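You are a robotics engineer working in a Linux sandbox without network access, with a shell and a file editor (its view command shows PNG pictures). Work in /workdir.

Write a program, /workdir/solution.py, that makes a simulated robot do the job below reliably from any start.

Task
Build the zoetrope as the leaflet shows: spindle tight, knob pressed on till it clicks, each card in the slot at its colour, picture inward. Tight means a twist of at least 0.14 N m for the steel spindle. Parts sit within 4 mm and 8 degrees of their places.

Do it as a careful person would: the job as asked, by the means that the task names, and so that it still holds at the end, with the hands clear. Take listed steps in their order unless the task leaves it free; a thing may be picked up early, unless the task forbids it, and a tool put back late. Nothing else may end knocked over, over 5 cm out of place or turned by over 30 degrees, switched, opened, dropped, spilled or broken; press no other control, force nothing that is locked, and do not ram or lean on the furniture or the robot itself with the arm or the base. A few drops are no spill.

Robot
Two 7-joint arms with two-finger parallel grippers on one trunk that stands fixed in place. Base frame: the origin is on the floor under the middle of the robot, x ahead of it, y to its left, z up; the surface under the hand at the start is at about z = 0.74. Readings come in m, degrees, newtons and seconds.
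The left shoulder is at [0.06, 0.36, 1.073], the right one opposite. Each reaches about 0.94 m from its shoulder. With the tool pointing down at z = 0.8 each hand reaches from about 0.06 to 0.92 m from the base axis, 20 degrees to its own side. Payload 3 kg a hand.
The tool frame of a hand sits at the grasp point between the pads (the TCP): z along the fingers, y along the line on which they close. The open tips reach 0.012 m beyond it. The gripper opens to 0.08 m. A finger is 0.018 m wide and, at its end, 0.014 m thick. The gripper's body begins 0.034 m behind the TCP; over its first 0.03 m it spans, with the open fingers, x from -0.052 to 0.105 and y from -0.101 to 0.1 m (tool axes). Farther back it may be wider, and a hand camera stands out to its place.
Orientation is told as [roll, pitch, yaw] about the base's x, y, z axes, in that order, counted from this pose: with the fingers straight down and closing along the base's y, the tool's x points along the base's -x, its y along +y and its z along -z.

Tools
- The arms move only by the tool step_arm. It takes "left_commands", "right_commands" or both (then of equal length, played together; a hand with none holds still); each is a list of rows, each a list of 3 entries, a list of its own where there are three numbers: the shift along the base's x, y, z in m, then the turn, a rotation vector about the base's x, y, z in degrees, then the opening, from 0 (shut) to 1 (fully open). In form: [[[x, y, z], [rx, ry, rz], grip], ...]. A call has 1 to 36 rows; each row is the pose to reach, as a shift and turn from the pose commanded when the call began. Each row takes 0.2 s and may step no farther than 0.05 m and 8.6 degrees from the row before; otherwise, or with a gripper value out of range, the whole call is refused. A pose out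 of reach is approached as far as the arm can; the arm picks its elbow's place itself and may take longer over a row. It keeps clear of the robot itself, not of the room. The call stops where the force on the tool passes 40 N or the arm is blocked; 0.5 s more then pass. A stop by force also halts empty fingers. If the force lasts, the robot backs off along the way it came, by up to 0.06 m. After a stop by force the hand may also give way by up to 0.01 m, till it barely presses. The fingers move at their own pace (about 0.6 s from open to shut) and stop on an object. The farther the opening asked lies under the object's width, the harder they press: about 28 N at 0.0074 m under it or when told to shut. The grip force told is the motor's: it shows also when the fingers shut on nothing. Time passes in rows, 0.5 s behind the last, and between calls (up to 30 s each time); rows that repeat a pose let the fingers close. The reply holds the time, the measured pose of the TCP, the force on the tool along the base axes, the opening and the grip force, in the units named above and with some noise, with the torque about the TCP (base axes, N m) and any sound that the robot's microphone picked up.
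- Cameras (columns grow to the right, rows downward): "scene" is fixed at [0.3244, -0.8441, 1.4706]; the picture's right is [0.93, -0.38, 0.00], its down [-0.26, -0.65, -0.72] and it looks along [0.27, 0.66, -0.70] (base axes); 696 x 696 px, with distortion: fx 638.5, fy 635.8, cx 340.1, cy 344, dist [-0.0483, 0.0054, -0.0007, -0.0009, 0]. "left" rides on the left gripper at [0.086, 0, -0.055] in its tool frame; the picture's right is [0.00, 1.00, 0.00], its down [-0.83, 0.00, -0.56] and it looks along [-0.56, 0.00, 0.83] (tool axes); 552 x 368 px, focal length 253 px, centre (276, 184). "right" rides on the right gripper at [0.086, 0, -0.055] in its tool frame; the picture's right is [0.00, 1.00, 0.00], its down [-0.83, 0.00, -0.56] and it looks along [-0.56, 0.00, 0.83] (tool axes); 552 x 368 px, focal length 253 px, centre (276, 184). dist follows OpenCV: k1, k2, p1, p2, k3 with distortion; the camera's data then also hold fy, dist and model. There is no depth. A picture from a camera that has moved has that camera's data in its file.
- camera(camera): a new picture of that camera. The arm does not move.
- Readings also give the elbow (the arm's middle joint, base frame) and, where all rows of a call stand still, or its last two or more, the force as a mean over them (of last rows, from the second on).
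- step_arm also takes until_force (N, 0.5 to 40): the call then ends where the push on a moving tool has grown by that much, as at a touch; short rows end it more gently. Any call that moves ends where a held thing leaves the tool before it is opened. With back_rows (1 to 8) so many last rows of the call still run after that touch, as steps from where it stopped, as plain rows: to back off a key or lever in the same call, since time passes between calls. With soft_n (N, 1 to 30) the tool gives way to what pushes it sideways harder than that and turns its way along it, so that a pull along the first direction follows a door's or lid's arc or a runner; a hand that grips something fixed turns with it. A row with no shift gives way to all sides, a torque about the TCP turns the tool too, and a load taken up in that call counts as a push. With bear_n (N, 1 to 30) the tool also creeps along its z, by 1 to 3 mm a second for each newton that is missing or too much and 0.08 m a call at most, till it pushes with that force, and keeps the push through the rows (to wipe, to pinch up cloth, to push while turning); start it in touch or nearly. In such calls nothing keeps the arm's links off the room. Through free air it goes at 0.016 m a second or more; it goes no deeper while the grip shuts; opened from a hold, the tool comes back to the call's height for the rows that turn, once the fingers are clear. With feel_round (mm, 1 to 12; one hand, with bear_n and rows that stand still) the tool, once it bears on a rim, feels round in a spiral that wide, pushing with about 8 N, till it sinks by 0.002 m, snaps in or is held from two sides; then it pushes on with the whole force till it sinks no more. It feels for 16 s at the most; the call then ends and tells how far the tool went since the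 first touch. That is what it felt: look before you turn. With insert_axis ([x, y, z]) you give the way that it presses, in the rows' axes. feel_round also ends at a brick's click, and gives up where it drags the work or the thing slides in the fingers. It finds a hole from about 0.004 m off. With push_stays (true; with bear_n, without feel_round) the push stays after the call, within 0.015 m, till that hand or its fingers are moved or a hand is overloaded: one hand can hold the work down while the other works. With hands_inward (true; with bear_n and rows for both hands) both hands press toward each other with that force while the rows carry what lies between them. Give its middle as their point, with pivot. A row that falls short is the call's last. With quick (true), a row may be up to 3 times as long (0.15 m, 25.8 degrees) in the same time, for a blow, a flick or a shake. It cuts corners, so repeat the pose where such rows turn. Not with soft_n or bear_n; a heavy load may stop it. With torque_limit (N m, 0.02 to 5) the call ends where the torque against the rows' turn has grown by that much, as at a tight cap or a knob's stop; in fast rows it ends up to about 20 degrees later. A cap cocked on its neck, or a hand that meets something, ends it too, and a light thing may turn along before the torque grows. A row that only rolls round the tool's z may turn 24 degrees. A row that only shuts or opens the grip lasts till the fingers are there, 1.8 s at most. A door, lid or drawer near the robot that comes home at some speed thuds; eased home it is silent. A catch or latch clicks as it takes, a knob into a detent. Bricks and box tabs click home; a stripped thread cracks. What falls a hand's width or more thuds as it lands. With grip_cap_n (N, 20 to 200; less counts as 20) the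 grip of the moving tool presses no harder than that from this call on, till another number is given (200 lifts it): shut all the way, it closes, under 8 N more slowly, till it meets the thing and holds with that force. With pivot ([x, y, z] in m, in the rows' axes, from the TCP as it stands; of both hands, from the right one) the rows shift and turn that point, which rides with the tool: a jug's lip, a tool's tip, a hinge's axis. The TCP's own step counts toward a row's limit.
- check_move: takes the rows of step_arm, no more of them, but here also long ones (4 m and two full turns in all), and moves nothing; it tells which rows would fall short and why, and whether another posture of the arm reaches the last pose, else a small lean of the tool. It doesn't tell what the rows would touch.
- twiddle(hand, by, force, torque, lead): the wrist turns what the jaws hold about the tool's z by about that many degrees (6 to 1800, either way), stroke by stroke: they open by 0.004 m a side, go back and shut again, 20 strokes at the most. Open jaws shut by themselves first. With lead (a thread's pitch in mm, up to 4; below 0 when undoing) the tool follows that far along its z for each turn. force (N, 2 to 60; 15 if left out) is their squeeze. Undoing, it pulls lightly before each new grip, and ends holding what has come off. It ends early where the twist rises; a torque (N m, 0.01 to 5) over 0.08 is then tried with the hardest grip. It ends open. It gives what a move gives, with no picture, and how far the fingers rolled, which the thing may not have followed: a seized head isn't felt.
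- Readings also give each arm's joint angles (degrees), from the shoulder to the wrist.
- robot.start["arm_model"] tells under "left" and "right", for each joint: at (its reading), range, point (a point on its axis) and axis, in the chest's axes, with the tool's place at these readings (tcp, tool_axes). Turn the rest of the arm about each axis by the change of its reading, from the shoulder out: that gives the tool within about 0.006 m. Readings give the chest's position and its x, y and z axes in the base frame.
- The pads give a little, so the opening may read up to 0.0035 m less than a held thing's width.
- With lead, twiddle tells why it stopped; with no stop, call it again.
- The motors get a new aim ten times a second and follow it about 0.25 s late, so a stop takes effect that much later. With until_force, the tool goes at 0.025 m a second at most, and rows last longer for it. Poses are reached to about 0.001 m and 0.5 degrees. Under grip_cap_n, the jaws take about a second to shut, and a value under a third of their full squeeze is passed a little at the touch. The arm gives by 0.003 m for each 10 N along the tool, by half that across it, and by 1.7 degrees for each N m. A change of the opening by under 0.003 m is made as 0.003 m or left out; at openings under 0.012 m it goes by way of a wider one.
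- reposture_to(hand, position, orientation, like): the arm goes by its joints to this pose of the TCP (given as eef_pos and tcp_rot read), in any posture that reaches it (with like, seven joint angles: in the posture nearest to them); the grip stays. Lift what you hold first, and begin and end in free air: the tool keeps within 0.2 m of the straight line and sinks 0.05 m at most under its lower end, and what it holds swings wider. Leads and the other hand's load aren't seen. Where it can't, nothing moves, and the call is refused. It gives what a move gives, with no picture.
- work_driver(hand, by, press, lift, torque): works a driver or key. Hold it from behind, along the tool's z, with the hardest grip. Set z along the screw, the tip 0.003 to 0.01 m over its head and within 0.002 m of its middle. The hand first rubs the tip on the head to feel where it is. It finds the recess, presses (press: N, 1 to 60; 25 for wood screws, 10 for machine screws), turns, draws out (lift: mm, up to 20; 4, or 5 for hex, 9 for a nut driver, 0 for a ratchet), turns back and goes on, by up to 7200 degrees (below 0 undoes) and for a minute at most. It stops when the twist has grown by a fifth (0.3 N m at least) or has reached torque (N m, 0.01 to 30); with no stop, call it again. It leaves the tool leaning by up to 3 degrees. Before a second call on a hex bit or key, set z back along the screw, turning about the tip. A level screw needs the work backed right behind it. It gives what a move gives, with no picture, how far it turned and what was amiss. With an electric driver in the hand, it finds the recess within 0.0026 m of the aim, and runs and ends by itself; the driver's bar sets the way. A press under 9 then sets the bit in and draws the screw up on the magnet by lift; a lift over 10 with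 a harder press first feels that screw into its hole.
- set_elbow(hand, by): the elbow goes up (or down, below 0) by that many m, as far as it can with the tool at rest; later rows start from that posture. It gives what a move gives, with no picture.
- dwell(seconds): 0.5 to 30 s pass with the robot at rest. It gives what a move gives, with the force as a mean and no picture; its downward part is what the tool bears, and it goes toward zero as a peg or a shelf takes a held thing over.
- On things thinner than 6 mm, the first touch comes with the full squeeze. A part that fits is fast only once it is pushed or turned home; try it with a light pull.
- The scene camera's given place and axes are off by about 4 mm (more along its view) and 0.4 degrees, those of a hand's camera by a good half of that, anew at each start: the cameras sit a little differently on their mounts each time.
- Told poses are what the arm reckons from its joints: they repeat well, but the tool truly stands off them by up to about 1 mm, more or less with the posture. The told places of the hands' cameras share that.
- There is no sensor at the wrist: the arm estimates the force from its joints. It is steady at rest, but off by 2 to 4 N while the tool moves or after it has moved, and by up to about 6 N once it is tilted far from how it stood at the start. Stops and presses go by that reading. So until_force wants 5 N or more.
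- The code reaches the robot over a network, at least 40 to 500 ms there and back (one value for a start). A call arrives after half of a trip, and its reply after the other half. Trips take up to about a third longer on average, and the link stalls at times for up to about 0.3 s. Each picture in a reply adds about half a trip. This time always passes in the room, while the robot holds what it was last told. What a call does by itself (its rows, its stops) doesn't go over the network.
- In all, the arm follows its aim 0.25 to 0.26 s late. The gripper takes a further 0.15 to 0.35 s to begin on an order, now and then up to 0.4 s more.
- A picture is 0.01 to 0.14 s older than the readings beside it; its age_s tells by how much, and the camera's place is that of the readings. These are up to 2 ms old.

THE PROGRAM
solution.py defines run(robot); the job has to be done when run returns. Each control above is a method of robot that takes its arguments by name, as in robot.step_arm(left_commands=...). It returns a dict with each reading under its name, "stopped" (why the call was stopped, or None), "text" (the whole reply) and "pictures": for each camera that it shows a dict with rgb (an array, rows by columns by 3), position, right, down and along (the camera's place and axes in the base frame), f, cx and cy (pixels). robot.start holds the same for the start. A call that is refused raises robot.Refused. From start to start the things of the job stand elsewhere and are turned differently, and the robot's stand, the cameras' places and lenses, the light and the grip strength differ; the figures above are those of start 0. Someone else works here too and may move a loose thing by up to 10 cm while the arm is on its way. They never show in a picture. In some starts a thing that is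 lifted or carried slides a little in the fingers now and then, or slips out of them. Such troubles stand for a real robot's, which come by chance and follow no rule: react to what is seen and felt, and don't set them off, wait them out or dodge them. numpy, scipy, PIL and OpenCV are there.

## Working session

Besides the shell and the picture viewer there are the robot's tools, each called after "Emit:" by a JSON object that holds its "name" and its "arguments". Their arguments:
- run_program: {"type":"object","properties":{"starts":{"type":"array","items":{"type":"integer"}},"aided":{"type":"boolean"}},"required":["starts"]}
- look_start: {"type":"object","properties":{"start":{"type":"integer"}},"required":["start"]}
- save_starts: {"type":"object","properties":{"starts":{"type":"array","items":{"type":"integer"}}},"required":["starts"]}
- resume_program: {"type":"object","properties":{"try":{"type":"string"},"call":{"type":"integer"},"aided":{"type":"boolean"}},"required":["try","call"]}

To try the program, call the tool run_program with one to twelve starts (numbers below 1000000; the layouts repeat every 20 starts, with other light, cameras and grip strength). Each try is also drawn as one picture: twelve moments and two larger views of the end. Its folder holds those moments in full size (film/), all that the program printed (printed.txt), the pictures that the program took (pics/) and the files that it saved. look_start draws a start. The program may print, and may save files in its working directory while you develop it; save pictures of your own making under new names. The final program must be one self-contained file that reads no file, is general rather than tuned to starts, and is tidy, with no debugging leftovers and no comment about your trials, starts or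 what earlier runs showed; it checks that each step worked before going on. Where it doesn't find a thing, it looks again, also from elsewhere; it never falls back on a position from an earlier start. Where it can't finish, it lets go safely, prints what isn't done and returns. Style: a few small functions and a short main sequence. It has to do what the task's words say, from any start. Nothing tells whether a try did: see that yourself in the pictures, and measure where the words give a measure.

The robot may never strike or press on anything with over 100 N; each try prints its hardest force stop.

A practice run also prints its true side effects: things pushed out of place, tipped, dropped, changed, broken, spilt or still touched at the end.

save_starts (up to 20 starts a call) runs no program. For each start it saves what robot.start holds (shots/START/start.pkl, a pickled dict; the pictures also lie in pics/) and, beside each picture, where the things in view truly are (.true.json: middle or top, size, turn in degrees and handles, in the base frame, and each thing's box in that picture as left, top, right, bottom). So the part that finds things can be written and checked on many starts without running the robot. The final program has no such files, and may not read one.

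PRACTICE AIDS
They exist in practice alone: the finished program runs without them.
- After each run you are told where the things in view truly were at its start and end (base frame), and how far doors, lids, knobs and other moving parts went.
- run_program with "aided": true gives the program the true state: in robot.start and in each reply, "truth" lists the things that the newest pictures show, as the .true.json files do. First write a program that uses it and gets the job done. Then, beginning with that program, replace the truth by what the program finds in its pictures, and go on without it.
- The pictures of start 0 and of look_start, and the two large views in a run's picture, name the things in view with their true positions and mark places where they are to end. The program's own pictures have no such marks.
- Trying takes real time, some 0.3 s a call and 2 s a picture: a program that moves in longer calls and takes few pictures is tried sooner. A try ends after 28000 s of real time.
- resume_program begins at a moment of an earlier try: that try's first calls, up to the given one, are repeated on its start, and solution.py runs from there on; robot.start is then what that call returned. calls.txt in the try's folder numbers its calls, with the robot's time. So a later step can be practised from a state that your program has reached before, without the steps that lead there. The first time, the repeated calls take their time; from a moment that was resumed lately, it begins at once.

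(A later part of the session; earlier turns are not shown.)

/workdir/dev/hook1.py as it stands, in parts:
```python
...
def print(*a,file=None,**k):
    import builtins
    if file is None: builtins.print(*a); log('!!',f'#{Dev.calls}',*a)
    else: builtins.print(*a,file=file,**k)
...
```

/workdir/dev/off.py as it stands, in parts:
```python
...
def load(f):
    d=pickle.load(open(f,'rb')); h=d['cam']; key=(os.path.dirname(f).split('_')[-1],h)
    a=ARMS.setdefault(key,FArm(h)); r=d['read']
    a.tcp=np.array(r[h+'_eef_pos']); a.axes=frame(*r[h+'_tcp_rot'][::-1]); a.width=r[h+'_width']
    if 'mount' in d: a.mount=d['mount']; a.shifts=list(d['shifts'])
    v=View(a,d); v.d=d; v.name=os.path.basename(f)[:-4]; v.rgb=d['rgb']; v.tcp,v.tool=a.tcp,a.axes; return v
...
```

Emit:
{"name": "run_program", "arguments": {"starts": [4,18,8,13,10,3], "aided": true}}

```text
start 4: the program ran to its end; ended at 893 s after 470 calls; force stops 0; side effects: none; picture: runs/022_start4/film.png
truly, at the start (base frame, m): zoetrope foot middle [0.651, -0.027, 0.757], turned -175.0 degrees; brass bearing ring middle [0.609, -0.154, 0.752], turned 171.0 degrees; red zoetrope card middle [0.506, 0.355, 0.788], turned -84.0 degrees; orange zoetrope card middle [0.587, 0.219, 0.788], turned -84.0 degrees; yellow zoetrope card middle [0.71, 0.306, 0.788], turned -84.0 degrees; green zoetrope card middle [0.571, 0.362, 0.788], turned -84.0 degrees; teal zoetrope card middle [0.653, 0.227, 0.788], turned -84.0 degrees; blue zoetrope card middle [0.514, 0.283, 0.788], turned -84.0 degrees; purple zoetrope card middle [0.637, 0.37, 0.788], turned -84.0 degrees; pink zoetrope card middle [0.719, 0.234, 0.788], turned -84.0 degrees; brown zoetrope card middle [0.579, 0.291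, 0.788], turned -84.0 degrees; grey zoetrope card middle [0.702, 0.377, 0.788], turned -84.0 degrees; white zoetrope card middle [0.522, 0.212, 0.788], turned -84.0 degrees; black zoetrope card middle [0.645, 0.298, 0.788], turned -84.0 degrees; slotted zoetrope dish middle [0.693, -0.303, 0.773], turned -106.0 degrees; steel spindle middle [0.541, -0.136, 0.758], turned 90.0 degrees
truly, at the end (base frame, m): zoetrope foot middle [0.652, -0.028, 0.757], turned -175.0 degrees; red zoetrope card middle [0.726, -0.011, 0.845], turned -77.0 degrees; orange zoetrope card middle [0.724, -0.05, 0.845], turned -107.0 degrees; yellow zoetrope card middle [0.707, -0.088, 0.845], turned -137.0 degrees; green zoetrope card middle [0.669, -0.102, 0.845], turned -167.0 degrees; teal zoetrope card middle [0.628, -0.107, 0.845], turned 163.0 degrees; blue zoetrope card middle [0.591, -0.084, 0.845], turned 133.0 degrees; purple zoetrope card middle [0.572, -0.047, 0.845], turned 103.0 degrees; pink zoetrope card middle [0.579, -0.006, 0.845], turned 73.0 degrees; brown zoetrope card middle [0.5, 0.149, 0.757], turned 7.0 degrees; grey zoetrope card middle [0.634, 0.046, 0.845], turned 13.0 degrees; white zoetrope card middle [0.675, 0.051, 0.845], turned -17.0 degrees; black zoetrope card middle [0.711, 0.027, 0.845], turned -47.0 degrees; slotted zoetrope dish middle [0.652, -0.028, 0.813], turned -77.0 degrees; spindle knob middle [0.652, -0.028, 0.838], turned -82.0 degrees; zoetrope parts board middle [0.602, -0.286, 0.749], turned -100.0 degrees
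spindle: the left arm does not reach
spindle: the left arm does not reach
spindle: the left arm does not reach
spindle: the left arm does not reach
brown: the card does not go in
brown: the left arm stopped in row 11 (left hand): the held thing left the tool; the commanded pose is now the measured one
brown: the brown card is not to be found
brown: the brown card shows its back
brown: the brown card is no longer where it was
grey: the grey card is no longer where it was
Not done: brown

start 18: the program ran to its end; ended at 972 s after 456 calls; force stops 0; side effects: none; picture: runs/022_start18/film.png
truly, at the start (base frame, m): zoetrope foot middle [0.793, -0.007, 0.757], turned -127.0 degrees; brass bearing ring middle [0.63, -0.166, 0.763], turned 93.0 degrees; red zoetrope card middle [0.62, 0.454, 0.788], turned -96.0 degrees; orange zoetrope card middle [0.671, 0.304, 0.788], turned -96.0 degrees; yellow zoetrope card middle [0.81, 0.362, 0.788], turned -96.0 degrees; green zoetrope card middle [0.686, 0.447, 0.788], turned -96.0 degrees; teal zoetrope card middle [0.737, 0.297, 0.788], turned -96.0 degrees; blue zoetrope card middle [0.613, 0.382, 0.788], turned -96.0 degrees; purple zoetrope card middle [0.751, 0.44, 0.788], turned -96.0 degrees; pink zoetrope card middle [0.802, 0.29, 0.788], turned -96.0 degrees; brown zoetrope card middle [0.678, 0.375, 0.788], turned -96.0 degrees; grey zoetrope card middle [0.817, 0.433, 0.788], turned -96.0 degrees; white zoetrope card middle [0.605, 0.31, 0.788], turned -96.0 degrees; black zoetrope card middle [0.744, 0.368, 0.788], turned -96.0 degrees; slotted zoetrope dish middle [0.777, -0.334, 0.773], turned -119.0 degrees; steel spindle middle [0.581, -0.212, 0.786], turned -97.0 degrees
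truly, at the end (base frame, m): zoetrope foot middle [0.642, 0.012, 0.757], turned -131.0 degrees; red zoetrope card middle [0.718, 0.016, 0.845], turned -87.0 degrees; orange zoetrope card middle [0.71, -0.022, 0.845], turned -117.0 degrees; yellow zoetrope card middle [0.688, -0.057, 0.845], turned -147.0 degrees; green zoetrope card middle [0.648, -0.07, 0.845], turned -177.0 degrees; teal zoetrope card middle [0.606, -0.062, 0.845], turned 153.0 degrees; blue zoetrope card middle [0.574, -0.034, 0.845], turned 123.0 degrees; purple zoetrope card middle [0.56, 0.007, 0.845], turned 93.0 degrees; pink zoetrope card middle [0.569, 0.049, 0.845], turned 63.0 degrees; brown zoetrope card middle [0.598, 0.081, 0.845], turned 33.0 degrees; grey zoetrope card middle [0.638, 0.089, 0.845], turned 3.0 degrees; white zoetrope card middle [0.677, 0.081, 0.845], turned -27.0 degrees; black zoetrope card middle [0.712, 0.107, 0.741], turned -21.0 degrees; slotted zoetrope dish middle [0.642, 0.012, 0.813], turned -87.0 degrees; spindle knob middle [0.642, 0.012, 0.838], turned 99.0 degrees; zoetrope parts board middle [0.684, -0.294, 0.749], turned -97.0 degrees
teal: the card does not go in
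black: the left arm stopped in row 13 (left hand): the held thing left the tool; the commanded pose is now the measured one
black: the black card is not to be found
black: the black card is not to be found
black: the black card is not to be found
black: the black card is not to be found
Not done: black

start 8: the program ran to its end; ended at 416 s after 237 calls; force stops 0; side effects: none; picture: runs/022_start8/film.png
truly, at the start (base frame, m): zoetrope foot middle [0.635, 0.064, 0.757], turned -48.0 degrees; brass bearing ring middle [0.503, -0.194, 0.763], turned -103.0 degrees; red zoetrope card middle [0.552, 0.433, 0.788], turned -100.0 degrees; orange zoetrope card middle [0.591, 0.28, 0.788], turned -100.0 degrees; yellow zoetrope card middle [0.734, 0.327, 0.788], turned -100.0 degrees; green zoetrope card middle [0.617, 0.422, 0.788], turned -100.0 degrees; teal zoetrope card middle [0.656, 0.268, 0.788], turned -100.0 degrees; blue zoetrope card middle [0.539, 0.362, 0.788], turned -100.0 degrees; purple zoetrope card middle [0.682, 0.41, 0.788], turned -100.0 degrees; pink zoetrope card middle [0.721, 0.257, 0.788], turned -100.0 degrees; brown zoetrope card middle [0.604, 0.351, 0.788], turned -100.0 degrees; grey zoetrope card middle [0.747, 0.398, 0.788], turned -100.0 degrees; white zoetrope card middle [0.526, 0.292, 0.788], turned -100.0 degrees; black zoetrope card middle [0.669, 0.339, 0.788], turned -100.0 degrees; slotted zoetrope dish middle [0.73, -0.376, 0.773], turned 32.0 degrees; steel spindle middle [0.522, -0.244, 0.786], turned -99.0 degrees
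truly, at the end (base frame, m): zoetrope foot middle [0.636, 0.061, 0.757], turned -48.0 degrees; brass bearing ring middle [0.637, 0.061, 0.793], turned -66.0 degrees; red zoetrope card middle [0.552, 0.433, 0.788], turned -100.0 degrees; orange zoetrope card middle [0.591, 0.28, 0.788], turned -100.0 degrees; yellow zoetrope card middle [0.734, 0.327, 0.788], turned -100.0 degrees; green zoetrope card middle [0.617, 0.422, 0.788], turned -100.0 degrees; teal zoetrope card middle [0.656, 0.268, 0.788], turned -100.0 degrees; blue zoetrope card middle [0.539, 0.362, 0.788], turned -100.0 degrees; purple zoetrope card middle [0.682, 0.41, 0.788], turned -100.0 degrees; pink zoetrope card middle [0.721, 0.257, 0.788], turned -100.0 degrees; brown zoetrope card middle [0.604, 0.351, 0.788], turned -100.0 degrees; grey zoetrope card middle [0.747, 0.398, 0.788], turned -100.0 degrees; white zoetrope card middle [0.526, 0.292, 0.788], turned -100.0 degrees; black zoetrope card middle [0.669, 0.339, 0.788], turned -100.0 degrees; slotted zoetrope dish middle [0.637, 0.062, 0.813], turned 68.0 degrees; steel spindle middle [0.636, 0.061, 0.802], turned 137.0 degrees
click: the knob does not click
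click: the knob does not click
click: the knob does not click
click: the knob does not click
click: the knob does not click
Not done: click, red, orange, yellow, green, teal, blue, purple, pink, brown, grey, white, black

start 13: the program ran to its end; ended at 276 s after 152 calls; force stops 0; side effects: zoetrope spindle is still touched; picture: runs/022_start13/film.png
truly, at the start (base frame, m): zoetrope foot middle [0.596, 0.009, 0.757], turned 24.0 degrees; brass bearing ring middle [0.752, -0.396, 0.763], turned -40.0 degrees; red zoetrope card middle [0.511, 0.369, 0.788], turned -94.0 degrees; orange zoetrope card middle [0.568, 0.221, 0.788], turned -94.0 degrees; yellow zoetrope card middle [0.704, 0.284, 0.788], turned -94.0 degrees; green zoetrope card middle [0.577, 0.364, 0.788], turned -94.0 degrees; teal zoetrope card middle [0.634, 0.216, 0.788], turned -94.0 degrees; blue zoetrope card middle [0.507, 0.297, 0.788], turned -94.0 degrees; purple zoetrope card middle [0.643, 0.36, 0.788], turned -94.0 degrees; pink zoetrope card middle [0.7, 0.212, 0.788], turned -94.0 degrees; brown zoetrope card middle [0.573, 0.293, 0.788], turned -94.0 degrees; grey zoetrope card middle [0.709, 0.356, 0.788], turned -94.0 degrees; white zoetrope card middle [0.502, 0.225, 0.788], turned -94.0 degrees; black zoetrope card middle [0.638, 0.288, 0.788], turned -94.0 degrees; slotted zoetrope dish middle [0.662, -0.281, 0.773], turned 165.0 degrees; steel spindle middle [0.532, -0.286, 0.786], turned -106.0 degrees
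truly, at the end (base frame, m): zoetrope foot middle [0.329, -0.38, 0.914], turned 155.0 degrees; brass bearing ring middle [0.752, -0.396, 0.763], turned -40.0 degrees; red zoetrope card middle [0.511, 0.369, 0.788], turned -94.0 degrees; orange zoetrope card middle [0.568, 0.221, 0.788], turned -94.0 degrees; yellow zoetrope card middle [0.704, 0.284, 0.788], turned -94.0 degrees; green zoetrope card middle [0.577, 0.364, 0.788], turned -94.0 degrees; teal zoetrope card middle [0.634, 0.216, 0.788], turned -94.0 degrees; blue zoetrope card middle [0.507, 0.297, 0.788], turned -94.0 degrees; purple zoetrope card middle [0.643, 0.36, 0.788], turned -94.0 degrees; pink zoetrope card middle [0.7, 0.212, 0.788], turned -94.0 degrees; brown zoetrope card middle [0.573, 0.293, 0.788], turned -94.0 degrees; grey zoetrope card middle [0.709, 0.356, 0.788], turned -94.0 degrees; white zoetrope card middle [0.502, 0.225, 0.788], turned -94.0 degrees; black zoetrope card middle [0.638, 0.288, 0.788], turned -94.0 degrees; slotted zoetrope dish middle [0.662, -0.281, 0.773], turned 165.0 degrees; steel spindle middle [0.329, -0.379, 0.963], turned 58.0 degrees
spindle: the right arm does not reach
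spindle: the right arm does not reach
spindle: the right arm does not reach
spindle: the right arm does not reach
screwing: the right arm does not reach
screwing: the right arm does not reach
screwing: the right arm does not reach
screwing: the right arm does not reach
screwing: the right arm does not reach
Not done: screwing, tightening, ring, dish, knob, click, red, orange, yellow, green, teal, blue, purple, pink, brown, grey, white, black

start 10: the program ran to its end; ended at 385 s after 172 calls; force stops 0; side effects: none; picture: runs/022_start10/film.png
truly, at the start (base frame, m): zoetrope foot middle [0.726, 0.037, 0.757], turned 54.0 degrees; brass bearing ring middle [0.487, -0.411, 0.752], turned -90.0 degrees; red zoetrope card middle [0.602, 0.404, 0.788], turned -91.0 degrees; orange zoetrope card middle [0.665, 0.259, 0.788], turned -91.0 degrees; yellow zoetrope card middle [0.798, 0.328, 0.788], turned -91.0 degrees; green zoetrope card middle [0.668, 0.403, 0.788], turned -91.0 degrees; teal zoetrope card middle [0.731, 0.257, 0.788], turned -91.0 degrees; blue zoetrope card middle [0.6, 0.332, 0.788], turned -91.0 degrees; purple zoetrope card middle [0.734, 0.401, 0.788], turned -91.0 degrees; pink zoetrope card middle [0.797, 0.256, 0.788], turned -91.0 degrees; brown zoetrope card middle [0.666, 0.331, 0.788], turned -91.0 degrees; grey zoetrope card middle [0.8, 0.4, 0.788], turned -91.0 degrees; white zoetrope card middle [0.599, 0.26, 0.788], turned -91.0 degrees; black zoetrope card middle [0.732, 0.329, 0.788], turned -91.0 degrees; slotted zoetrope dish middle [0.662, -0.259, 0.773], turned 89.0 degrees; steel spindle middle [0.532, -0.292, 0.786], turned -89.0 degrees
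truly, at the end (base frame, m): zoetrope foot middle [0.655, 0.031, 0.757], turned 54.0 degrees; brass bearing ring middle [0.487, -0.411, 0.752], turned -90.0 degrees; red zoetrope card middle [0.602, 0.404, 0.788], turned -91.0 degrees; orange zoetrope card middle [0.665, 0.259, 0.788], turned -91.0 degrees; yellow zoetrope card middle [0.798, 0.328, 0.788], turned -91.0 degrees; green zoetrope card middle [0.668, 0.403, 0.788], turned -91.0 degrees; teal zoetrope card middle [0.731, 0.257, 0.788], turned -91.0 degrees; blue zoetrope card middle [0.6, 0.332, 0.788], turned -91.0 degrees; purple zoetrope card middle [0.734, 0.401, 0.788], turned -91.0 degrees; pink zoetrope card middle [0.797, 0.256, 0.788], turned -91.0 degrees; brown zoetrope card middle [0.666, 0.331, 0.788], turned -91.0 degrees; grey zoetrope card middle [0.8, 0.4, 0.788], turned -91.0 degrees; white zoetrope card middle [0.599, 0.26, 0.788], turned -91.0 degrees; black zoetrope card middle [0.732, 0.329, 0.788], turned -91.0 degrees; slotted zoetrope dish middle [0.662, -0.259, 0.773], turned 89.0 degrees; steel spindle middle [0.655, 0.031, 0.802], turned 160.0 degrees
tightening: the right arm does not reach
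tightening: the right arm does not reach
tightening: the right arm does not reach
tightening: the right arm does not reach
tightening: the right arm does not reach
Not done: tightening, ring, dish, knob, click, red, orange, yellow, green, teal, blue, purple, pink, brown, grey, white, black

start 3: the program ran to its end; ended at 165 s after 95 calls; force stops 0; side effects: zoetrope spindle is still touched; picture: runs/022_start3/film.png
truly, at the start (base frame, m): zoetrope foot middle [0.658, -0.058, 0.757], turned -113.0 degrees; brass bearing ring middle [0.527, -0.386, 0.763], turned -100.0 degrees; red zoetrope card middle [0.567, 0.307, 0.788], turned -83.0 degrees; orange zoetrope card middle [0.649, 0.172, 0.788], turned -83.0 degrees; yellow zoetrope card middle [0.772, 0.259, 0.788], turned -83.0 degrees; green zoetrope card middle [0.632, 0.315, 0.788], turned -83.0 degrees; teal zoetrope card middle [0.715, 0.179, 0.788], turned -83.0 degrees; blue zoetrope card middle [0.575, 0.235, 0.788], turned -83.0 degrees; purple zoetrope card middle [0.698, 0.322, 0.788], turned -83.0 degrees; pink zoetrope card middle [0.78, 0.187, 0.788], turned -83.0 degrees; brown zoetrope card middle [0.641, 0.243, 0.788], turned -83.0 degrees; grey zoetrope card middle [0.763, 0.33, 0.788], turned -83.0 degrees; white zoetrope card middle [0.584, 0.164, 0.788], turned -83.0 degrees; black zoetrope card middle [0.706, 0.251, 0.788], turned -83.0 degrees; slotted zoetrope dish middle [0.702, -0.289, 0.773], turned 72.0 degrees; steel spindle middle [0.53, -0.264, 0.761], turned 99.0 degrees
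truly, at the end (base frame, m): zoetrope foot middle [0.621, -0.02, 0.757], turned -113.0 degrees; brass bearing ring middle [0.527, -0.386, 0.763], turned -100.0 degrees; red zoetrope card middle [0.567, 0.307, 0.788], turned -83.0 degrees; orange zoetrope card middle [0.649, 0.172, 0.788], turned -83.0 degrees; yellow zoetrope card middle [0.772, 0.259, 0.788], turned -83.0 degrees; green zoetrope card middle [0.632, 0.315, 0.788], turned -83.0 degrees; teal zoetrope card middle [0.715, 0.179, 0.788], turned -83.0 degrees; blue zoetrope card middle [0.575, 0.235, 0.788], turned -83.0 degrees; purple zoetrope card middle [0.698, 0.322, 0.788], turned -83.0 degrees; pink zoetrope card middle [0.78, 0.187, 0.788], turned -83.0 degrees; brown zoetrope card middle [0.641, 0.243, 0.788], turned -83.0 degrees; grey zoetrope card middle [0.763, 0.33, 0.788], turned -83.0 degrees; white zoetrope card middle [0.584, 0.164, 0.788], turned -83.0 degrees; black zoetrope card middle [0.706, 0.251, 0.788], turned -83.0 degrees; slotted zoetrope dish middle [0.702, -0.289, 0.773], turned 72.0 degrees; steel spindle middle [0.33, -0.401, 0.961], turned -172.0 degrees
spindle: the left arm does not reach
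spindle: the left arm does not reach
spindle: the left arm does not reach
spindle: the left arm does not reach
spindle: the left arm does not reach
Not done: spindle, screwing, tightening, ring, dish, knob, click, red, orange, yellow, green, teal, blue, purple, pink, brown, grey, white, black
```

```bash
cd /workdir; for s in 4 13 10 3 18; do echo "--- $s"; grep -E "REACH" runs/022_start$s/log.txt | cut -c7-300 | head -5; done; echo; sed -n '/== knob/,$p' runs/022_start8/log.txt | cut -c1-200 | head -16;  sed -n '/== click/,/== red/p' runs/022_start4/log.txt | cut -c1-200 | head -16; for s in 4 18 8; do sed -n '/== tight/,/== ring/p' runs/022_start$s/log.txt | grep -v free | cut -c7-200 | head -16; done
```

```text
--- 4
REACH 66 left row 7 (row 7: joint 2, 4 at its end (1 is at the shoulder); short by 0.014 m and 6.0 degrees) [0.3736, 0.3108, 1.0014] [0.1, -25.3, -22.3] [-52.4, -98.4, 63.1, 173.8, 87.5, 91.3, -66.4]
REACH 69 left row 2 (row 2: joint 2, 4 at its end (1 is at the shoulder); short by 0.012 m and 5.0 degrees) [0.3789, 0.3054, 1.0021] [-0.1, -27.1, -24.3] [-52.8, -98.6, 63.7, 173.8, 90.3, 91.9, -68.4]
REACH 72 left row 2 (row 2: joint 4 at its end (1 is at the shoulder); short by 0.011 m and 5.0 degrees) [0.3837, 0.3005, 1.0034] [-0.1, -28.6, -25.8] [-49.4, -91.6, 62.4, 173.6, 89.5, 84.6, -69.8]
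REACH 75 left row 2 (row 2: joint 4 at its end (1 is at the shoulder); short by 0.012 m and 6.0 degrees) [0.3879, 0.2952, 1.0041] [-0.3, -30.7, -27.7] [-46.6, -85.8, 61.1, 173.7, 90.0, 78.6, -72.1]
--- 13
REACH 69 right row 1 (row 1: joint 3, 7 at its end (1 is at the shoulder); short by 0.0 m and 3.0 degrees) [0.5961, 0.0093, 0.8253] [0.4, 0.5, -125.9] [-129.3, -38.2, 162.8, 103.9, 16.2, 39.8, -209.6]
REACH 76 right row 1 (row 1: joint 3, 7 at its end (1 is at the shoulder); short by 0.0 m and 3.0 degrees) [0.5948, 0.0116, 0.8252] [0.4, 0.5, -125.7] [-129.9, -38.1, 163.7, 103.9, 15.4, 39.6, -209.1]
REACH 80 right row 1 (row 1: joint 3, 7 at its end (1 is at the shoulder); short by 0.012 m and 1.0 degrees) [0.5934, 0.0141, 0.8469] [0.0, 1.1, -125.2] [-129.9, -35.5, 163.7, 104.5, 14.8, 41.0, -209.2]
REACH 87 right row 1 (row 1: joint 3, 7 at its end (1 is at the shoulder); short by 0.0 m and 3.0 degrees) [0.5938, 0.0125, 0.8255] [0.5, 0.8, -125.7] [-129.8, -37.9, 163.8, 104.2, 15.3, 39.1, -208.9]
REACH 121 right row 1 (row 1: joint 3, 7 at its end (1 is at the shoulder); short by 0.0 m and 7.0 degrees) [0.5911, 0.0146, 0.8236] [0.1, -0.3, -125.3] [-129.3, -38.4, 163.4, 103.4, 15.4, 40.7, -209.1]
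--- 10
REACH 154 right row 10 (row 10: joint 3, 6 at its end (1 is at the shoulder); short by 0.002 m and 3.0 degrees) [0.623, 0.0084, 0.9004] [0.0, 52.6, -148.4] [-132.2, -35.3, 162.5, 125.6, -8.6, -32.8, -163.7]
REACH 157 right row 11 (row 11: joint 3, 6 at its end (1 is at the shoulder); short by 0.039 m and 3.0 degrees) [0.6232, 0.0093, 0.8994] [0.2, 52.6, -148.0] [-132.1, -35.6, 162.4, 125.3, -9.0, -32.8, -163.5]
REACH 161 right row 11 (row 11: joint 3, 6 at its end (1 is at the shoulder); short by 0.039 m and 3.0 degrees) [0.6223, 0.0093, 0.8994] [-0.5, 52.5, -148.6] [-133.4, -35.2, 164.0, 125.5, -8.4, -32.7, -164.5]
REACH 165 right row 11 (row 11: joint 3, 6 at its end (1 is at the shoulder); short by 0.039 m and 3.0 degrees) [0.6223, 0.0093, 0.8989] [0.1, 52.5, -148.3] [-133.0, -35.4, 163.7, 125.5, -7.7, -32.7, -165.0]
REACH 169 right row 10 (row 10: joint 3, 6 at its end (1 is at the shoulder); short by 0.0 m and 3.0 degrees) [0.6212, 0.0079, 0.9005] [0.5, 52.4, -147.7] [-133.0, -34.9, 163.5, 125.9, -8.2, -32.6, -165.1]
--- 3
REACH 80 left row 5 (row 5: the arm would meet the robot's body; short by 0.004 m and 2.0 degrees) [0.3579, 0.335, 0.9998] [-0.1, -16.5, -14.4] [-134.3, 73.4, 127.3, 173.8, -59.5, 62.5, 29.1]
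REACH 83 left row 1 (row 1: the arm would meet the robot's body; short by 0.006 m and 3.0 degrees) [0.3579, 0.335, 0.9999] [-0.1, -16.6, -14.4] [-134.3, 73.4, 127.3, 173.8, -59.5, 62.5, 29.0]
REACH 86 left row 1 (row 1: the arm would meet the robot's body; short by 0.006 m and 3.0 degrees) [0.3578, 0.335, 0.9999] [-0.1, -16.6, -14.4] [-134.3, 73.5, 127.3, 173.9, -59.5, 62.5, 29.0]
REACH 89 left row 1 (row 1: the arm would meet the robot's body; short by 0.006 m and 3.0 degrees) [0.3578, 0.335, 0.9999] [-0.1, -16.6, -14.4] [-134.3, 73.5, 127.3, 173.9, -59.5, 62.5, 29.0]
REACH 92 left row 1 (row 1: the arm would meet the robot's body; short by 0.006 m and 3.0 degrees) [0.3578, 0.335, 0.9999] [-0.1, -16.6, -14.4] [-134.3, 73.5, 127.3, 173.9, -59.5, 62.5, 29.0]
--- 18

== knob #190 t337.2 real513
   #194 p48 inspect knob [ 0.5312 -0.3548  0.767 ] s0.82
   #199 p49 shut_on knob [ 0.5313 -0.3548  0.767 ] s0.82 w0.0228 ang[0. 0. 0.] held[0.4 0.  9.1]
   #200 p50 regard 0 -> knob [ 0.5313 -0.355   0.767 ] s0.00 0.58 d [0. 0. 0.] pitch -0.1
   #203 p51 regard 0 -> knob [0.637  0.061  0.8847] s0.00 0.58 d [0. 0. 0.] pitch -0.1
   #203 p51 watch_base dish [0.6368 0.0619 0.798 ] s0.75 err[0.8 0.9 0. ] tilt0
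      text 207 ['the right tool went since the first touch: [-0.0003, -0.0003, -0.009]'] None
      STOP 207 stopped in row 3 (right hand): it sank and bears again, or is held from two sides; the commanded pose is now the measured one
   #208 p51 lower knob [0.6368 0.0612 0.8388] s0.00 above0.8 F[0.4 1.1 2.4]
== click #210 t367.6 real559
      . 211 free r [0.6361, 0.0618, 0.9103] [-0.1, 0.1, 36.1] w 0.0 F [1.4, -0.3, -0.6] T -0.14 [-48.0, 137.0]
   #212 p52 watch_base dish [0.6371 0.0619 0.798 ] s0.72 err[1.1 0.9 0. ] tilt0
      . 213 free r [0.6373, 0.0619, 0.869] [-0.1, 0.1, 36.1] w 0.0 F [1.4, 1.7, 0.7] T 0.17 [-48.0, 137.0]
      . 214 press_knob r [0.6377, 0.0625, 0.8599] [-0.1, 0.0, 36.1] w 0.0 F [-4.4, -3.7, 17.5] T 0.27 [-48.0, 137.0]
      . 215 free r [0.6372, 0.062, 0.9094] [-0.1, 0.0, 36.1] w 0.04 F [0.9, 0.6, -0.1] T 0.0 [-48.0, 137.0]
!! #215 click: the knob does not click
== click #252 t491.8 real775
      . 253 free r [0.6532, -0.0279, 0.9095] [0.1, 0.0, 29.1] w 0.0 F [-0.3, 1.0, -0.2] T 0.08 [-175.0, 107.0]
   #254 p62 watch_base dish [ 0.6525 -0.0279  0.798 ] s0.72 err[0.5 0.1 0. ] tilt0
      . 255 free r [0.6521, -0.0279, 0.8688] [0.1, 0.1, 29.1] w 0.0 F [-0.5, 0.0, 0.1] T -0.1 [-175.0, 107.0]
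      text 256 ['heard: snap'] snap
      . 256 press_knob r [0.6525, -0.0276, 0.8591] [0.1, 0.0, 29.0] w 0.0 F [-5.1, -4.5, 22.2] T -0.06 [-175.0, 107.0]
      . 257 free r [0.6523, -0.0277, 0.9103] [0.1, -0.1, 29.5] w 0.04 F [-1.2, -0.4, 0.5] T -0.14 [-175.0, 107.0]
   #258 p63 watch_base dish [ 0.6527 -0.028   0.798 ] s0.72 err[0.7 0.  0. ] tilt0
== red #258 t500.9 real789
htening #160 t308.6 real513
4 p40 watch_base foot [ 0.6526 -0.028   0.74  ] s0.63 err[ 0.6 -1.   0. ] tilt0
. 167 jaws r [0.6524, -0.0274, 0.7918] [-0.3, 55.0, -151.0] w 0.0274 F [-4.0, 0.6, 1.4] T -0.13 [-175.0, 125.0]
. 168 tighten_spindle r [0.6532, -0.0282, 0.7891] [0.1, 55.1, 164.5] w 0.0274 F [-2.1, -1.0, 5.7] T 0.1 [-175.0, 107.0]
. 169 tighten_spindle r [0.6532, -0.0282, 0.7891] [0.1, 55.1, 164.6] w 0.0482 F [-0.5, 0.6, 1.2] T -0.1 [-175.0, 107.0]
. 171 jaws r [0.6521, -0.0278, 0.7914] [-0.3, 55.0, -150.8] w 0.0283 F [-1.5, 0.0, 0.0] T -0.02 [-175.0, 107.0]
. 172 tighten_spindle r [0.6533, -0.0283, 0.7881] [0.0, 55.0, 164.5] w 0.0274 F [-1.2, -1.2, 5.3] T 0.05 [-175.0, 107.0]
. 173 tighten_spindle r [0.6533, -0.0283, 0.7881] [0.0, 55.0, 164.5] w 0.0482 F [-1.4, 0.8, 1.2] T -0.21 [-175.0, 107.0]
. 174 jaws r [0.6533, -0.0283, 0.7881] [0.0, 55.0, 164.5] w 0.0482 F [-1.3, 0.8, 1.2] T -0.22 [-175.0, 107.0]
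g #175 t352.8 real572
htening #150 t319.2 real476
3 p38 watch_base foot [0.6437 0.012  0.74  ] s0.65 err[ 0.7 -0.   0. ] tilt0
. 156 jaws r [0.6441, 0.0121, 0.7914] [0.0, 55.1, -147.4] w 0.0273 F [2.7, 0.9, -0.5] T 0.22 [-128.0, 147.0]
. 157 tighten_spindle r [0.6451, 0.0117, 0.7886] [-0.1, 55.4, 167.8] w 0.0273 F [4.0, -1.0, 5.9] T 0.22 [-128.0, 133.0]
. 158 tighten_spindle r [0.6451, 0.0116, 0.7886] [-0.1, 55.4, 167.8] w 0.0483 F [1.6, 0.1, -0.5] T 0.11 [-128.0, 133.0]
. 160 jaws r [0.644, 0.0121, 0.7917] [-0.3, 55.0, -147.6] w 0.0276 F [1.7, 2.1, 0.9] T 0.24 [-128.0, 133.0]
. 161 tighten_spindle r [0.6451, 0.0119, 0.7887] [-0.1, 55.2, 168.1] w 0.0273 F [2.5, 0.1, 3.8] T 0.38 [-131.0, 131.0]
. 162 tighten_spindle r [0.645, 0.012, 0.7887] [-0.1, 55.2, 168.1] w 0.0483 F [0.7, -0.1, 0.4] T 0.12 [-131.0, 131.0]
. 164 jaws r [0.6436, 0.0126, 0.7914] [-0.1, 55.2, -147.6] w 0.0273 F [-1.8, 3.4, 0.5] T -0.2 [-131.0, 131.0]
. 165 tighten_spindle r [0.6451, 0.0117, 0.7888] [-0.1, 55.6, 167.8] w 0.0273 F [2.1, -0.8, 6.2] T 0.58 [-131.0, 130.0]
. 166 tighten_spindle r [0.6451, 0.0117, 0.7888] [-0.1, 55.6, 167.8] w 0.0483 F [-0.5, -0.6, 1.3] T 0.3 [-131.0, 130.0]
. 167 jaws r [0.6452, 0.0117, 0.7888] [-0.1, 55.6, 167.8] w 0.0483 F [-0.3, -0.7, 1.1] T 0.31 [-131.0, 130.0]
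g #168 t372.7 real550
htening #135 t231.0 real357
8 p34 watch_base foot [0.6366 0.0644 0.74  ] s0.64 err[ 0.6 -0.6  0. ] tilt0
. 141 jaws r [0.6366, 0.0646, 0.7912] [-0.5, 54.9, -144.0] w 0.0278 F [0.5, 1.1, 1.8] T 0.08 [-48.0, 149.0]
. 142 tighten_spindle r [0.638, 0.0643, 0.789] [-0.1, 55.1, 171.8] w 0.0274 F [1.0, 0.0, 4.9] T 0.4 [-48.0, 137.0]
. 143 tighten_spindle r [0.638, 0.0643, 0.789] [-0.1, 55.1, 171.8] w 0.0483 F [0.2, 0.8, 0.1] T 0.24 [-48.0, 137.0]
. 145 jaws r [0.6366, 0.0643, 0.7909] [0.3, 54.9, -143.4] w 0.0283 F [-1.3, -0.2, 0.5] T 0.22 [-48.0, 137.0]
. 146 tighten_spindle r [0.6381, 0.0642, 0.7884] [-0.2, 54.9, 171.5] w 0.0274 F [2.1, 0.3, 5.5] T 0.32 [-48.0, 137.0]
. 147 tighten_spindle r [0.6368, 0.0641, 0.7864] [-0.2, 54.9, 171.0] w 0.0483 F [1.2, 1.5, 0.5] T 0.07 [-48.0, 137.0]
. 148 jaws r [0.6368, 0.0641, 0.7864] [-0.2, 54.9, 171.0] w 0.0483 F [1.3, 1.5, 0.4] T 0.08 [-48.0, 137.0]
g #149 t266.3 real395
```

```bash
cd /workdir; sed -n '/== brown/,/== white/p' runs/022_start4/log.txt | cut -c1-170; echo; sed -n '/== teal/,/== blue/p;/== black/,$p' runs/022_start18/log.txt | cut -c1-170 | head -24; for s in 4 18; do grep -E "lower card" runs/022_start$s/log.txt | sed -E 's/.*(err.*)/\1/' | tr '\n' ';'; echo; grep -E "regard" runs/022_start$s/log.txt | cut -c1-150; done; python - <<'E'
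import pickle,glob
for s,h in ((13,'right'),(10,'right'),(4,'left'),(3,'left')):
    print(s,h); last=None
    for f in sorted(glob.glob(f'/workdir/runs/022_start{s}/p0[0-3]*.pkl')):
        d=pickle.load(open(f,'rb')); q=[round(x) for x in d['read'][h+'_joint angles']]
        if last is None or abs(q[2]-last[2])>25: print('  ',f.split('/')[-1][:-4],q,d['read'][h+'_eef_pos'],round(d['read'][h+'_tcp_rot'][2])); last=q
E
```

```text
== brown #373 t711.5 real1133
   card card [0.5784 0.2897 0.83  ] s0.70 err[ 0.9 -1.1 -0. ] tilt2 [37. 13. 20.] 47.0
   #378 p88 shut_on card [0.581  0.2901 0.83  ] s0.00 err[ 0.  -0.9 -0. ] tilt0 w0.0017 ang[-83.   0.   0.] held[ 0.  -0.  -5.8]
   #381 p89 watch_base dish [ 0.6531 -0.028   0.798 ] s0.65 err[1.1 0.  0. ] tilt0
!! #384 brown: the card does not go in
      text 386 ['heard: thud'] thud
      STOP 386 stopped in row 11 (left hand): the held thing left the tool; the commanded pose is now the measured one
!! #386 brown: the left arm stopped in row 11 (left hand): the held thing left the tool; the commanded pose is now the measured one
   #394 p93 survey_cards bla0.80 gre0.71 whi0.69
!! #394 brown: the brown card is not to be found
   #402 p97 survey_cards bla0.78 gre0.73 whi0.69 bro0.53
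   card card [0.4341 0.3712 0.8295] s0.49 err[-77.6 160.5   0.8] tilt2 [69.  5. 31.] 5.0
!! #404 brown: the brown card shows its back
!! #407 brown: the brown card is no longer where it was
== grey #407 t777.5 real1238
   #415 p103 survey_cards bla0.81 gre0.75 bro0.64 whi0.48
!! #417 grey: the grey card is no longer where it was
   #426 p108 survey_cards bla0.80 gre0.71 whi0.70
   card card [0.7014 0.3761 0.83  ] s0.69 err[ 0.7 -0.8 -0. ] tilt2 [63. -0.  6.] 44.0
   #431 p109 shut_on card [0.7037 0.3764 0.83  ] s0.00 err[ 0.7 -0.6 -0. ] tilt0 w0.0017 ang[-83.   0.   0.] held[-0.   0.  -5.5]
   #434 p110 watch_base dish [ 0.6531 -0.0286  0.798 ] s0.57 err[ 1.1 -0.6  0. ] tilt0
   #437 p110 lower card [0.635  0.0485 0.8855] s0.00 err[ 1.  -0.4 -0.5] tilt0 above0.5 F[-2.9  0.1  1.6]
   #440 p111 watch_base dish [ 0.6527 -0.0287  0.798 ] s0.60 err[ 0.7 -0.7  0. ] tilt0
== white #440 t841.2 real1333

== teal #301 t637.4 real956
   card card [0.7354 0.2961 0.83  ] s0.70 err[-0.3 -1.1  0. ] tilt2 [ 51. -27.  -1.] 51.0
   #306 p72 shut_on card [0.7378 0.2958 0.83  ] s0.00 err[-0.2 -1.2 -0. ] tilt0 w0.0018 ang[-96.   0.   0.] held[ 0.2  0.  -5.9]
   #309 p73 watch_base dish [0.6422 0.013  0.798 ] s0.59 err[0.2 1.  0. ] tilt0
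!! #312 teal: the card does not go in
   #320 p75 show_card card [0.5005 0.1199 1.0061] s0.00 err[ 0.6 -0.1  1.1] tilt0[-0.0004  0.     -0.0066]
   #323 p76 watch_base dish [0.6424 0.0132 0.798 ] s0.65 err[-0.6  1.2  0. ] tilt0
   #326 p76 lower card [ 0.6054 -0.0569  0.8859] s0.00 err[-1.8  0.9  0.9] tilt1 above0.9 F[-1.7 -1.9 -0.7]
   #329 p77 watch_base dish [0.6426 0.0128 0.798 ] s0.70 err[-0.4  0.8  0. ] tilt0
== blue #329 t699.8 real1061
== black #415 t880.8 real1329
   card card [0.7427 0.3679 0.83  ] s0.70 err[ 0.  -0.3  0. ] tilt2 [23.  2.  4.] 45.0
   #420 p96 shut_on card [0.745  0.3675 0.83  ] s0.00 err[ 0.  -0.5 -0. ] tilt0 w0.0018 ang[-96.   0.   0.] held[-0.1  0.  -6. ]
      text 422 ['heard: thud'] thud
      STOP 422 stopped in row 13 (left hand): the held thing left the tool; the commanded pose is now the measured one
!! #422 black: the left arm stopped in row 13 (left hand): the held thing left the tool; the commanded pose is now the measured one
   #430 p100 survey_cards 
!! #430 black: the black card is not to be found
   #438 p104 survey_cards 
!! #438 black: the black card is not to be found
   #446 p108 survey_cards 
!! #446 black: the black card is not to be found
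   #454 p112 survey_cards 
!! #454 black: the black card is not to be found
err[ 0.1 -0.   0.4] tilt0 above0.4 F[-1.4 -2.9  2.1];err[-0.3 -0.7  0.4] tilt0 above0.4 F[-1.3 -2.5  2.4];err[-0.2  0.2  1.8] tilt0 above1.8 F[-2.3 -1.9  3.4];err[-1.1 -0.6  2.4] tilt0 above2.4 F[-1.4  0.   5.9];err[-0.2  0.1  0.4] tilt0 above0.4 F[-1.2 -2.6  1.4];err[ 0.3  0.5 -0.1] tilt0 above0.9 F[-2.  -3.8  1. ];err[-0.2 -0.8  0.4] tilt0 above0.4 F[-2.3 -2.4  1.7];err[ 0.4 -0.4  0.5] tilt0 above0.5 F[-1.8 -2.8  1.8];err[ 1.  -0.4 -0.5] tilt0 above0.5 F[-2.9  0.1  1.6];err[ 0.6 -0.   0.3] tilt1 above0.3 F[-0.9  0.2  2.3];err[ 0.6 -0.7  0.4] tilt0 above0.4 F[-0.2 -1.6  2.3];
   #61 p25 regard err[ 0.4 -1.1 -0.2] tilt82 -> spindle [ 0.5626 -0.1321  0.7549] s0.00 err[ 0.4 -1.1 -0.2] tilt82 0.57 d [0. 0. 0.] pitch 159.5
   #65 p26 regard err[ 0.  -0.3  0.8] tilt90 -> spindle [ 0.5    -0.0203  1.0229] s0.00 err[ 0.  -0.3  0.8] tilt90 0.57 d [0. 0. 0.] pitch 159.5
   #68 p27 regard err[ 0.  -0.4  0.8] tilt90 -> spindle [ 0.501  -0.0204  1.0234] s0.00 err[ 1.1 -0.4  1.3] tilt90 0.59 d [ 1.   0.  -0.5] pitch 161.9
   #71 p28 regard err[ 1.1 -0.4  1.3] tilt90 -> spindle [ 0.501  -0.0204  1.0234] s0.00 err[ 1.1 -0.4  1.3] tilt90 0.59 d [0. 0. 0.] pitch 161.9
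   #74 p29 regard err[ 1.1 -0.3  0.9] tilt90 -> spindle [ 0.5011 -0.0203  1.0231] s0.00 err[ 1.1 -0.3  0.9] tilt90 0.59 d [0. 0. 0.] pitch 161.9
   #77 p30 regard err[ 1.1 -0.3  0.9] tilt90 -> spindle [ 0.5011 -0.0203  1.0231] s0.00 err[ 1.1 -0.3  0.9] tilt90 0.59 d [0. 0. 0.] pitch 161.9
   #82 p31 regard err[-0.2 -1.3 -0.1] tilt90 -> spindle [ 0.5008 -0.0203  1.0231] s0.00 err[-0.2 -1.3 -0.1] tilt90 0.34 d [0. 0. 0.] pitch -11.6
   #90 p32 regard err[-0.5  0.3 -1.6] tilt1 -> spindle [ 0.6514 -0.028   0.8301] s0.00 err[-0.8 -0.8 -0.9] tilt1 0.48 d [ 1.  0. -1.] pitch -11.8
   #186 p44 regard err[-0.4 -0.4  0.7] tilt90 -> ring [ 0.6096 -0.1544  0.7527] s0.00 err[-0.4 -0.4  0.7] tilt90 0.25 d [0. 0. 0.] pitch -98.9
   #204 p48 regard err[ 1.3 -0.6 -0. ] tilt180 -> ring [ 0.4503 -0.0756  0.745 ] s0.00 err[ 1.3 -0.6 -0. ] tilt180 0.69 d [0. 0. 0.] pitch -0.1
   #207 p49 regard err[ 1.  -0.2  0.5] tilt180 -> ring [ 0.653  -0.0282  0.8705] s0.00 err[ 1.  -0.2  0.5] tilt180 0.69 d [0. 0. 0.] pitch -0.1
   #223 p54 regard err[ 0.9 -0.1 -0. ] tilt0 -> dish [ 0.6939 -0.3031  0.758 ] s0.00 err[ 0.9 -0.1 -0. ] tilt0 0.63 d [0. 0. 0.] pitch 0.1
   #226 p55 regard err[ 0.4 -0.5 -0.4] tilt0 -> dish [ 0.6524 -0.0285  0.8596] s0.00 err[ 0.4 -0.5 -0.4] tilt0 0.63 d [0. 0. 0.] pitch 0.1
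   #242 p60 regard 0 -> knob [ 0.5044 -0.3451  0.767 ] s0.00 0.57 d [0. 0. 0.] pitch 0.3
   #245 p61 regard 0 -> knob [ 0.6521 -0.0283  0.8853] s0.00 0.57 d [0. 0. 0.] pitch 0.3
err[-0.5 -0.2 -0.5] tilt0 above0.5 F[-0.7  0.9 -1.8];err[-0.8 -1.5 -0.1] tilt0 above0.9 F[-1.  -0.2 -0.5];err[-0.2 -0.1  0.3] tilt0 above0.3 F[-0.9 -1.1 -1.2];err[-1.1 -0.6 -0.1] tilt0 above-0.1 F[-0.3  0.9  0.1];err[-1.8  0.9  0.9] tilt1 above0.9 F[-1.7 -1.9 -0.7];err[ 0.5 -0.2  0.2] tilt0 above0.2 F[-0.2  1.7 -0.3];err[-0.1 -0.4  0.3] tilt0 above0.3 F[-1.9  1.  -1. ];err[-0.6 -0.5  0.8] tilt0 above0.8 F[ 0.   1.3 -1. ];err[-0.1 -0.4  0.3] tilt0 above0.3 F[-1.1  0.9 -1. ];err[0.4 0.2 1.4] tilt0 above1.4 F[-0.3  1.9  0.6];err[ 0.4 -0.2  0.2] tilt0 above0.2 F[-1.5  1.2 -1.1];
   #33 p13 regard err[-0.8  0.4 -0. ] tilt0 -> foot [ 0.7932 -0.0086  0.74  ] s0.00 err[-0.8  0.4 -0. ] tilt0 0.40 d [0. 0. 0.] pitch -25.2
   #76 p29 regard err[ 1.6 -0.3  0. ] tilt0 -> spindle [ 0.5816 -0.2113  0.765 ] s0.00 err[ 1.6 -0.3  0. ] tilt0 0.60 d [0. 0. 0.] pitch 0.0
   #80 p30 regard err[ 0.3 -0.2 -0.3] tilt0 -> spindle [0.6413 0.0098 0.8297] s0.00 err[ 0.3 -0.2 -0.3] tilt0 0.60 d [0. 0. 0.] pitch 0.0
   #179 p42 regard err[1.6 0.4 0. ] tilt0 -> ring [ 0.6316 -0.1656  0.763 ] s0.00 err[1.6 0.4 0. ] tilt0 0.64 d [0. 0. 0.] pitch -0.2
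   #182 p43 regard err[ 1.2  0.9 -0.4] tilt0 -> ring [0.6432 0.0119 0.8696] s0.00 err[ 1.2  0.9 -0.4] tilt0 0.64 d [0. 0. 0.] pitch -0.2
   #198 p48 regard err[ 1.  -0.3  0. ] tilt0 -> dish [ 0.778  -0.3343  0.758 ] s0.00 err[ 1.  -0.3  0. ] tilt0 0.63 d [0. 0. 0.] pitch -0.1
   #201 p49 regard err[1.1 0.  0.1] tilt0 -> dish [0.6431 0.0122 0.8601] s0.00 err[1.1 0.  0.1] tilt0 0.63 d [0. 0. 0.] pitch -0.1
   #217 p54 regard 0 -> knob [ 0.6082 -0.4404  0.749 ] s0.00 0.62 d [0. 0. 0.] pitch -180.0
   #220 p55 regard 0 -> knob [ 0.5001 -0.0084  1.0397] s0.00 0.62 d [0. 0. 0.] pitch -180.0
   #225 p56 regard 0 -> knob [ 0.4993 -0.0084  1.0397] s0.00 0.43 d [0. 0. 0.] pitch 0.1
   #232 p57 regard 0 -> knob [0.6432 0.0123 0.8854] s0.00 0.43 d [0. 0. 0.] pitch 0.1
13 right
   p000_right_sweep [-6, -19, -13, 152, -6, 47, -15] [0.4395, -0.4905, 0.9899] 0
   p004_right_sweep [22, -4, 18, 136, 2, 48, 38] [0.4399, -0.0499, 0.9903] 0
   p015_right_calibrate [-6, 36, 46, 103, -32, 54, -135] [0.5925, 0.006, 0.9194] -171
   p022_right_inspect [-91, -20, 112, 151, 36, 18, 15] [0.4982, -0.2692, 0.8627] -26
   p024_right_pick [-128, -17, 140, 141, 24, 28, -8] [0.532, -0.2863, 0.8469] 0
10 right
   p000_right_sweep [-6, -19, -14, 152, -6, 47, -14] [0.4397, -0.4901, 0.9903] 0
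   p004_right_sweep [22, -4, 17, 136, 2, 48, 38] [0.4402, -0.0503, 0.9899] 0
   p026_right_inspect [-102, -11, 118, 153, 12, 14, 33] [0.4965, -0.2743, 0.8627] -27
   p030_right_over_base [-132, -44, 161, 87, 16, 52, -208] [0.6535, 0.0297, 0.8673] -127
4 left
   p000_right_sweep [-2, -47, -3, 174, -2, 54, -2] [0.3305, 0.38, 0.98] 0
   p019_left_calibrate [14, 45, 24, 87, -22, 52, -53] [0.6522, -0.0273, 0.86] -98
   p027_right_hand_over [-52, -98, 63, 174, 88, 91, -66] [0.3734, 0.3108, 1.0014] -22
   p032_left_over_base [-99, -74, 109, 80, 58, 74, 86] [0.6514, -0.0271, 0.8663] 77
3 left
   p000_right_sweep [-48, -17, 1, 147, 0, 50, -47] [0.3455, 0.6678, 1.0076] 0
   p007_left_sweep [-30, 14, 28, 115, -8, 53, 2] [0.6498, 0.3995, 0.9896] 0
   p024_left_calibrate [-10, 59, 55, 93, -55, 59, -126] [0.6214, -0.0202, 0.8308] 171
   p026_right_inspect [-140, 64, 130, 170, -47, 71, 32] [0.3302, 0.3804, 0.9795] 0
```

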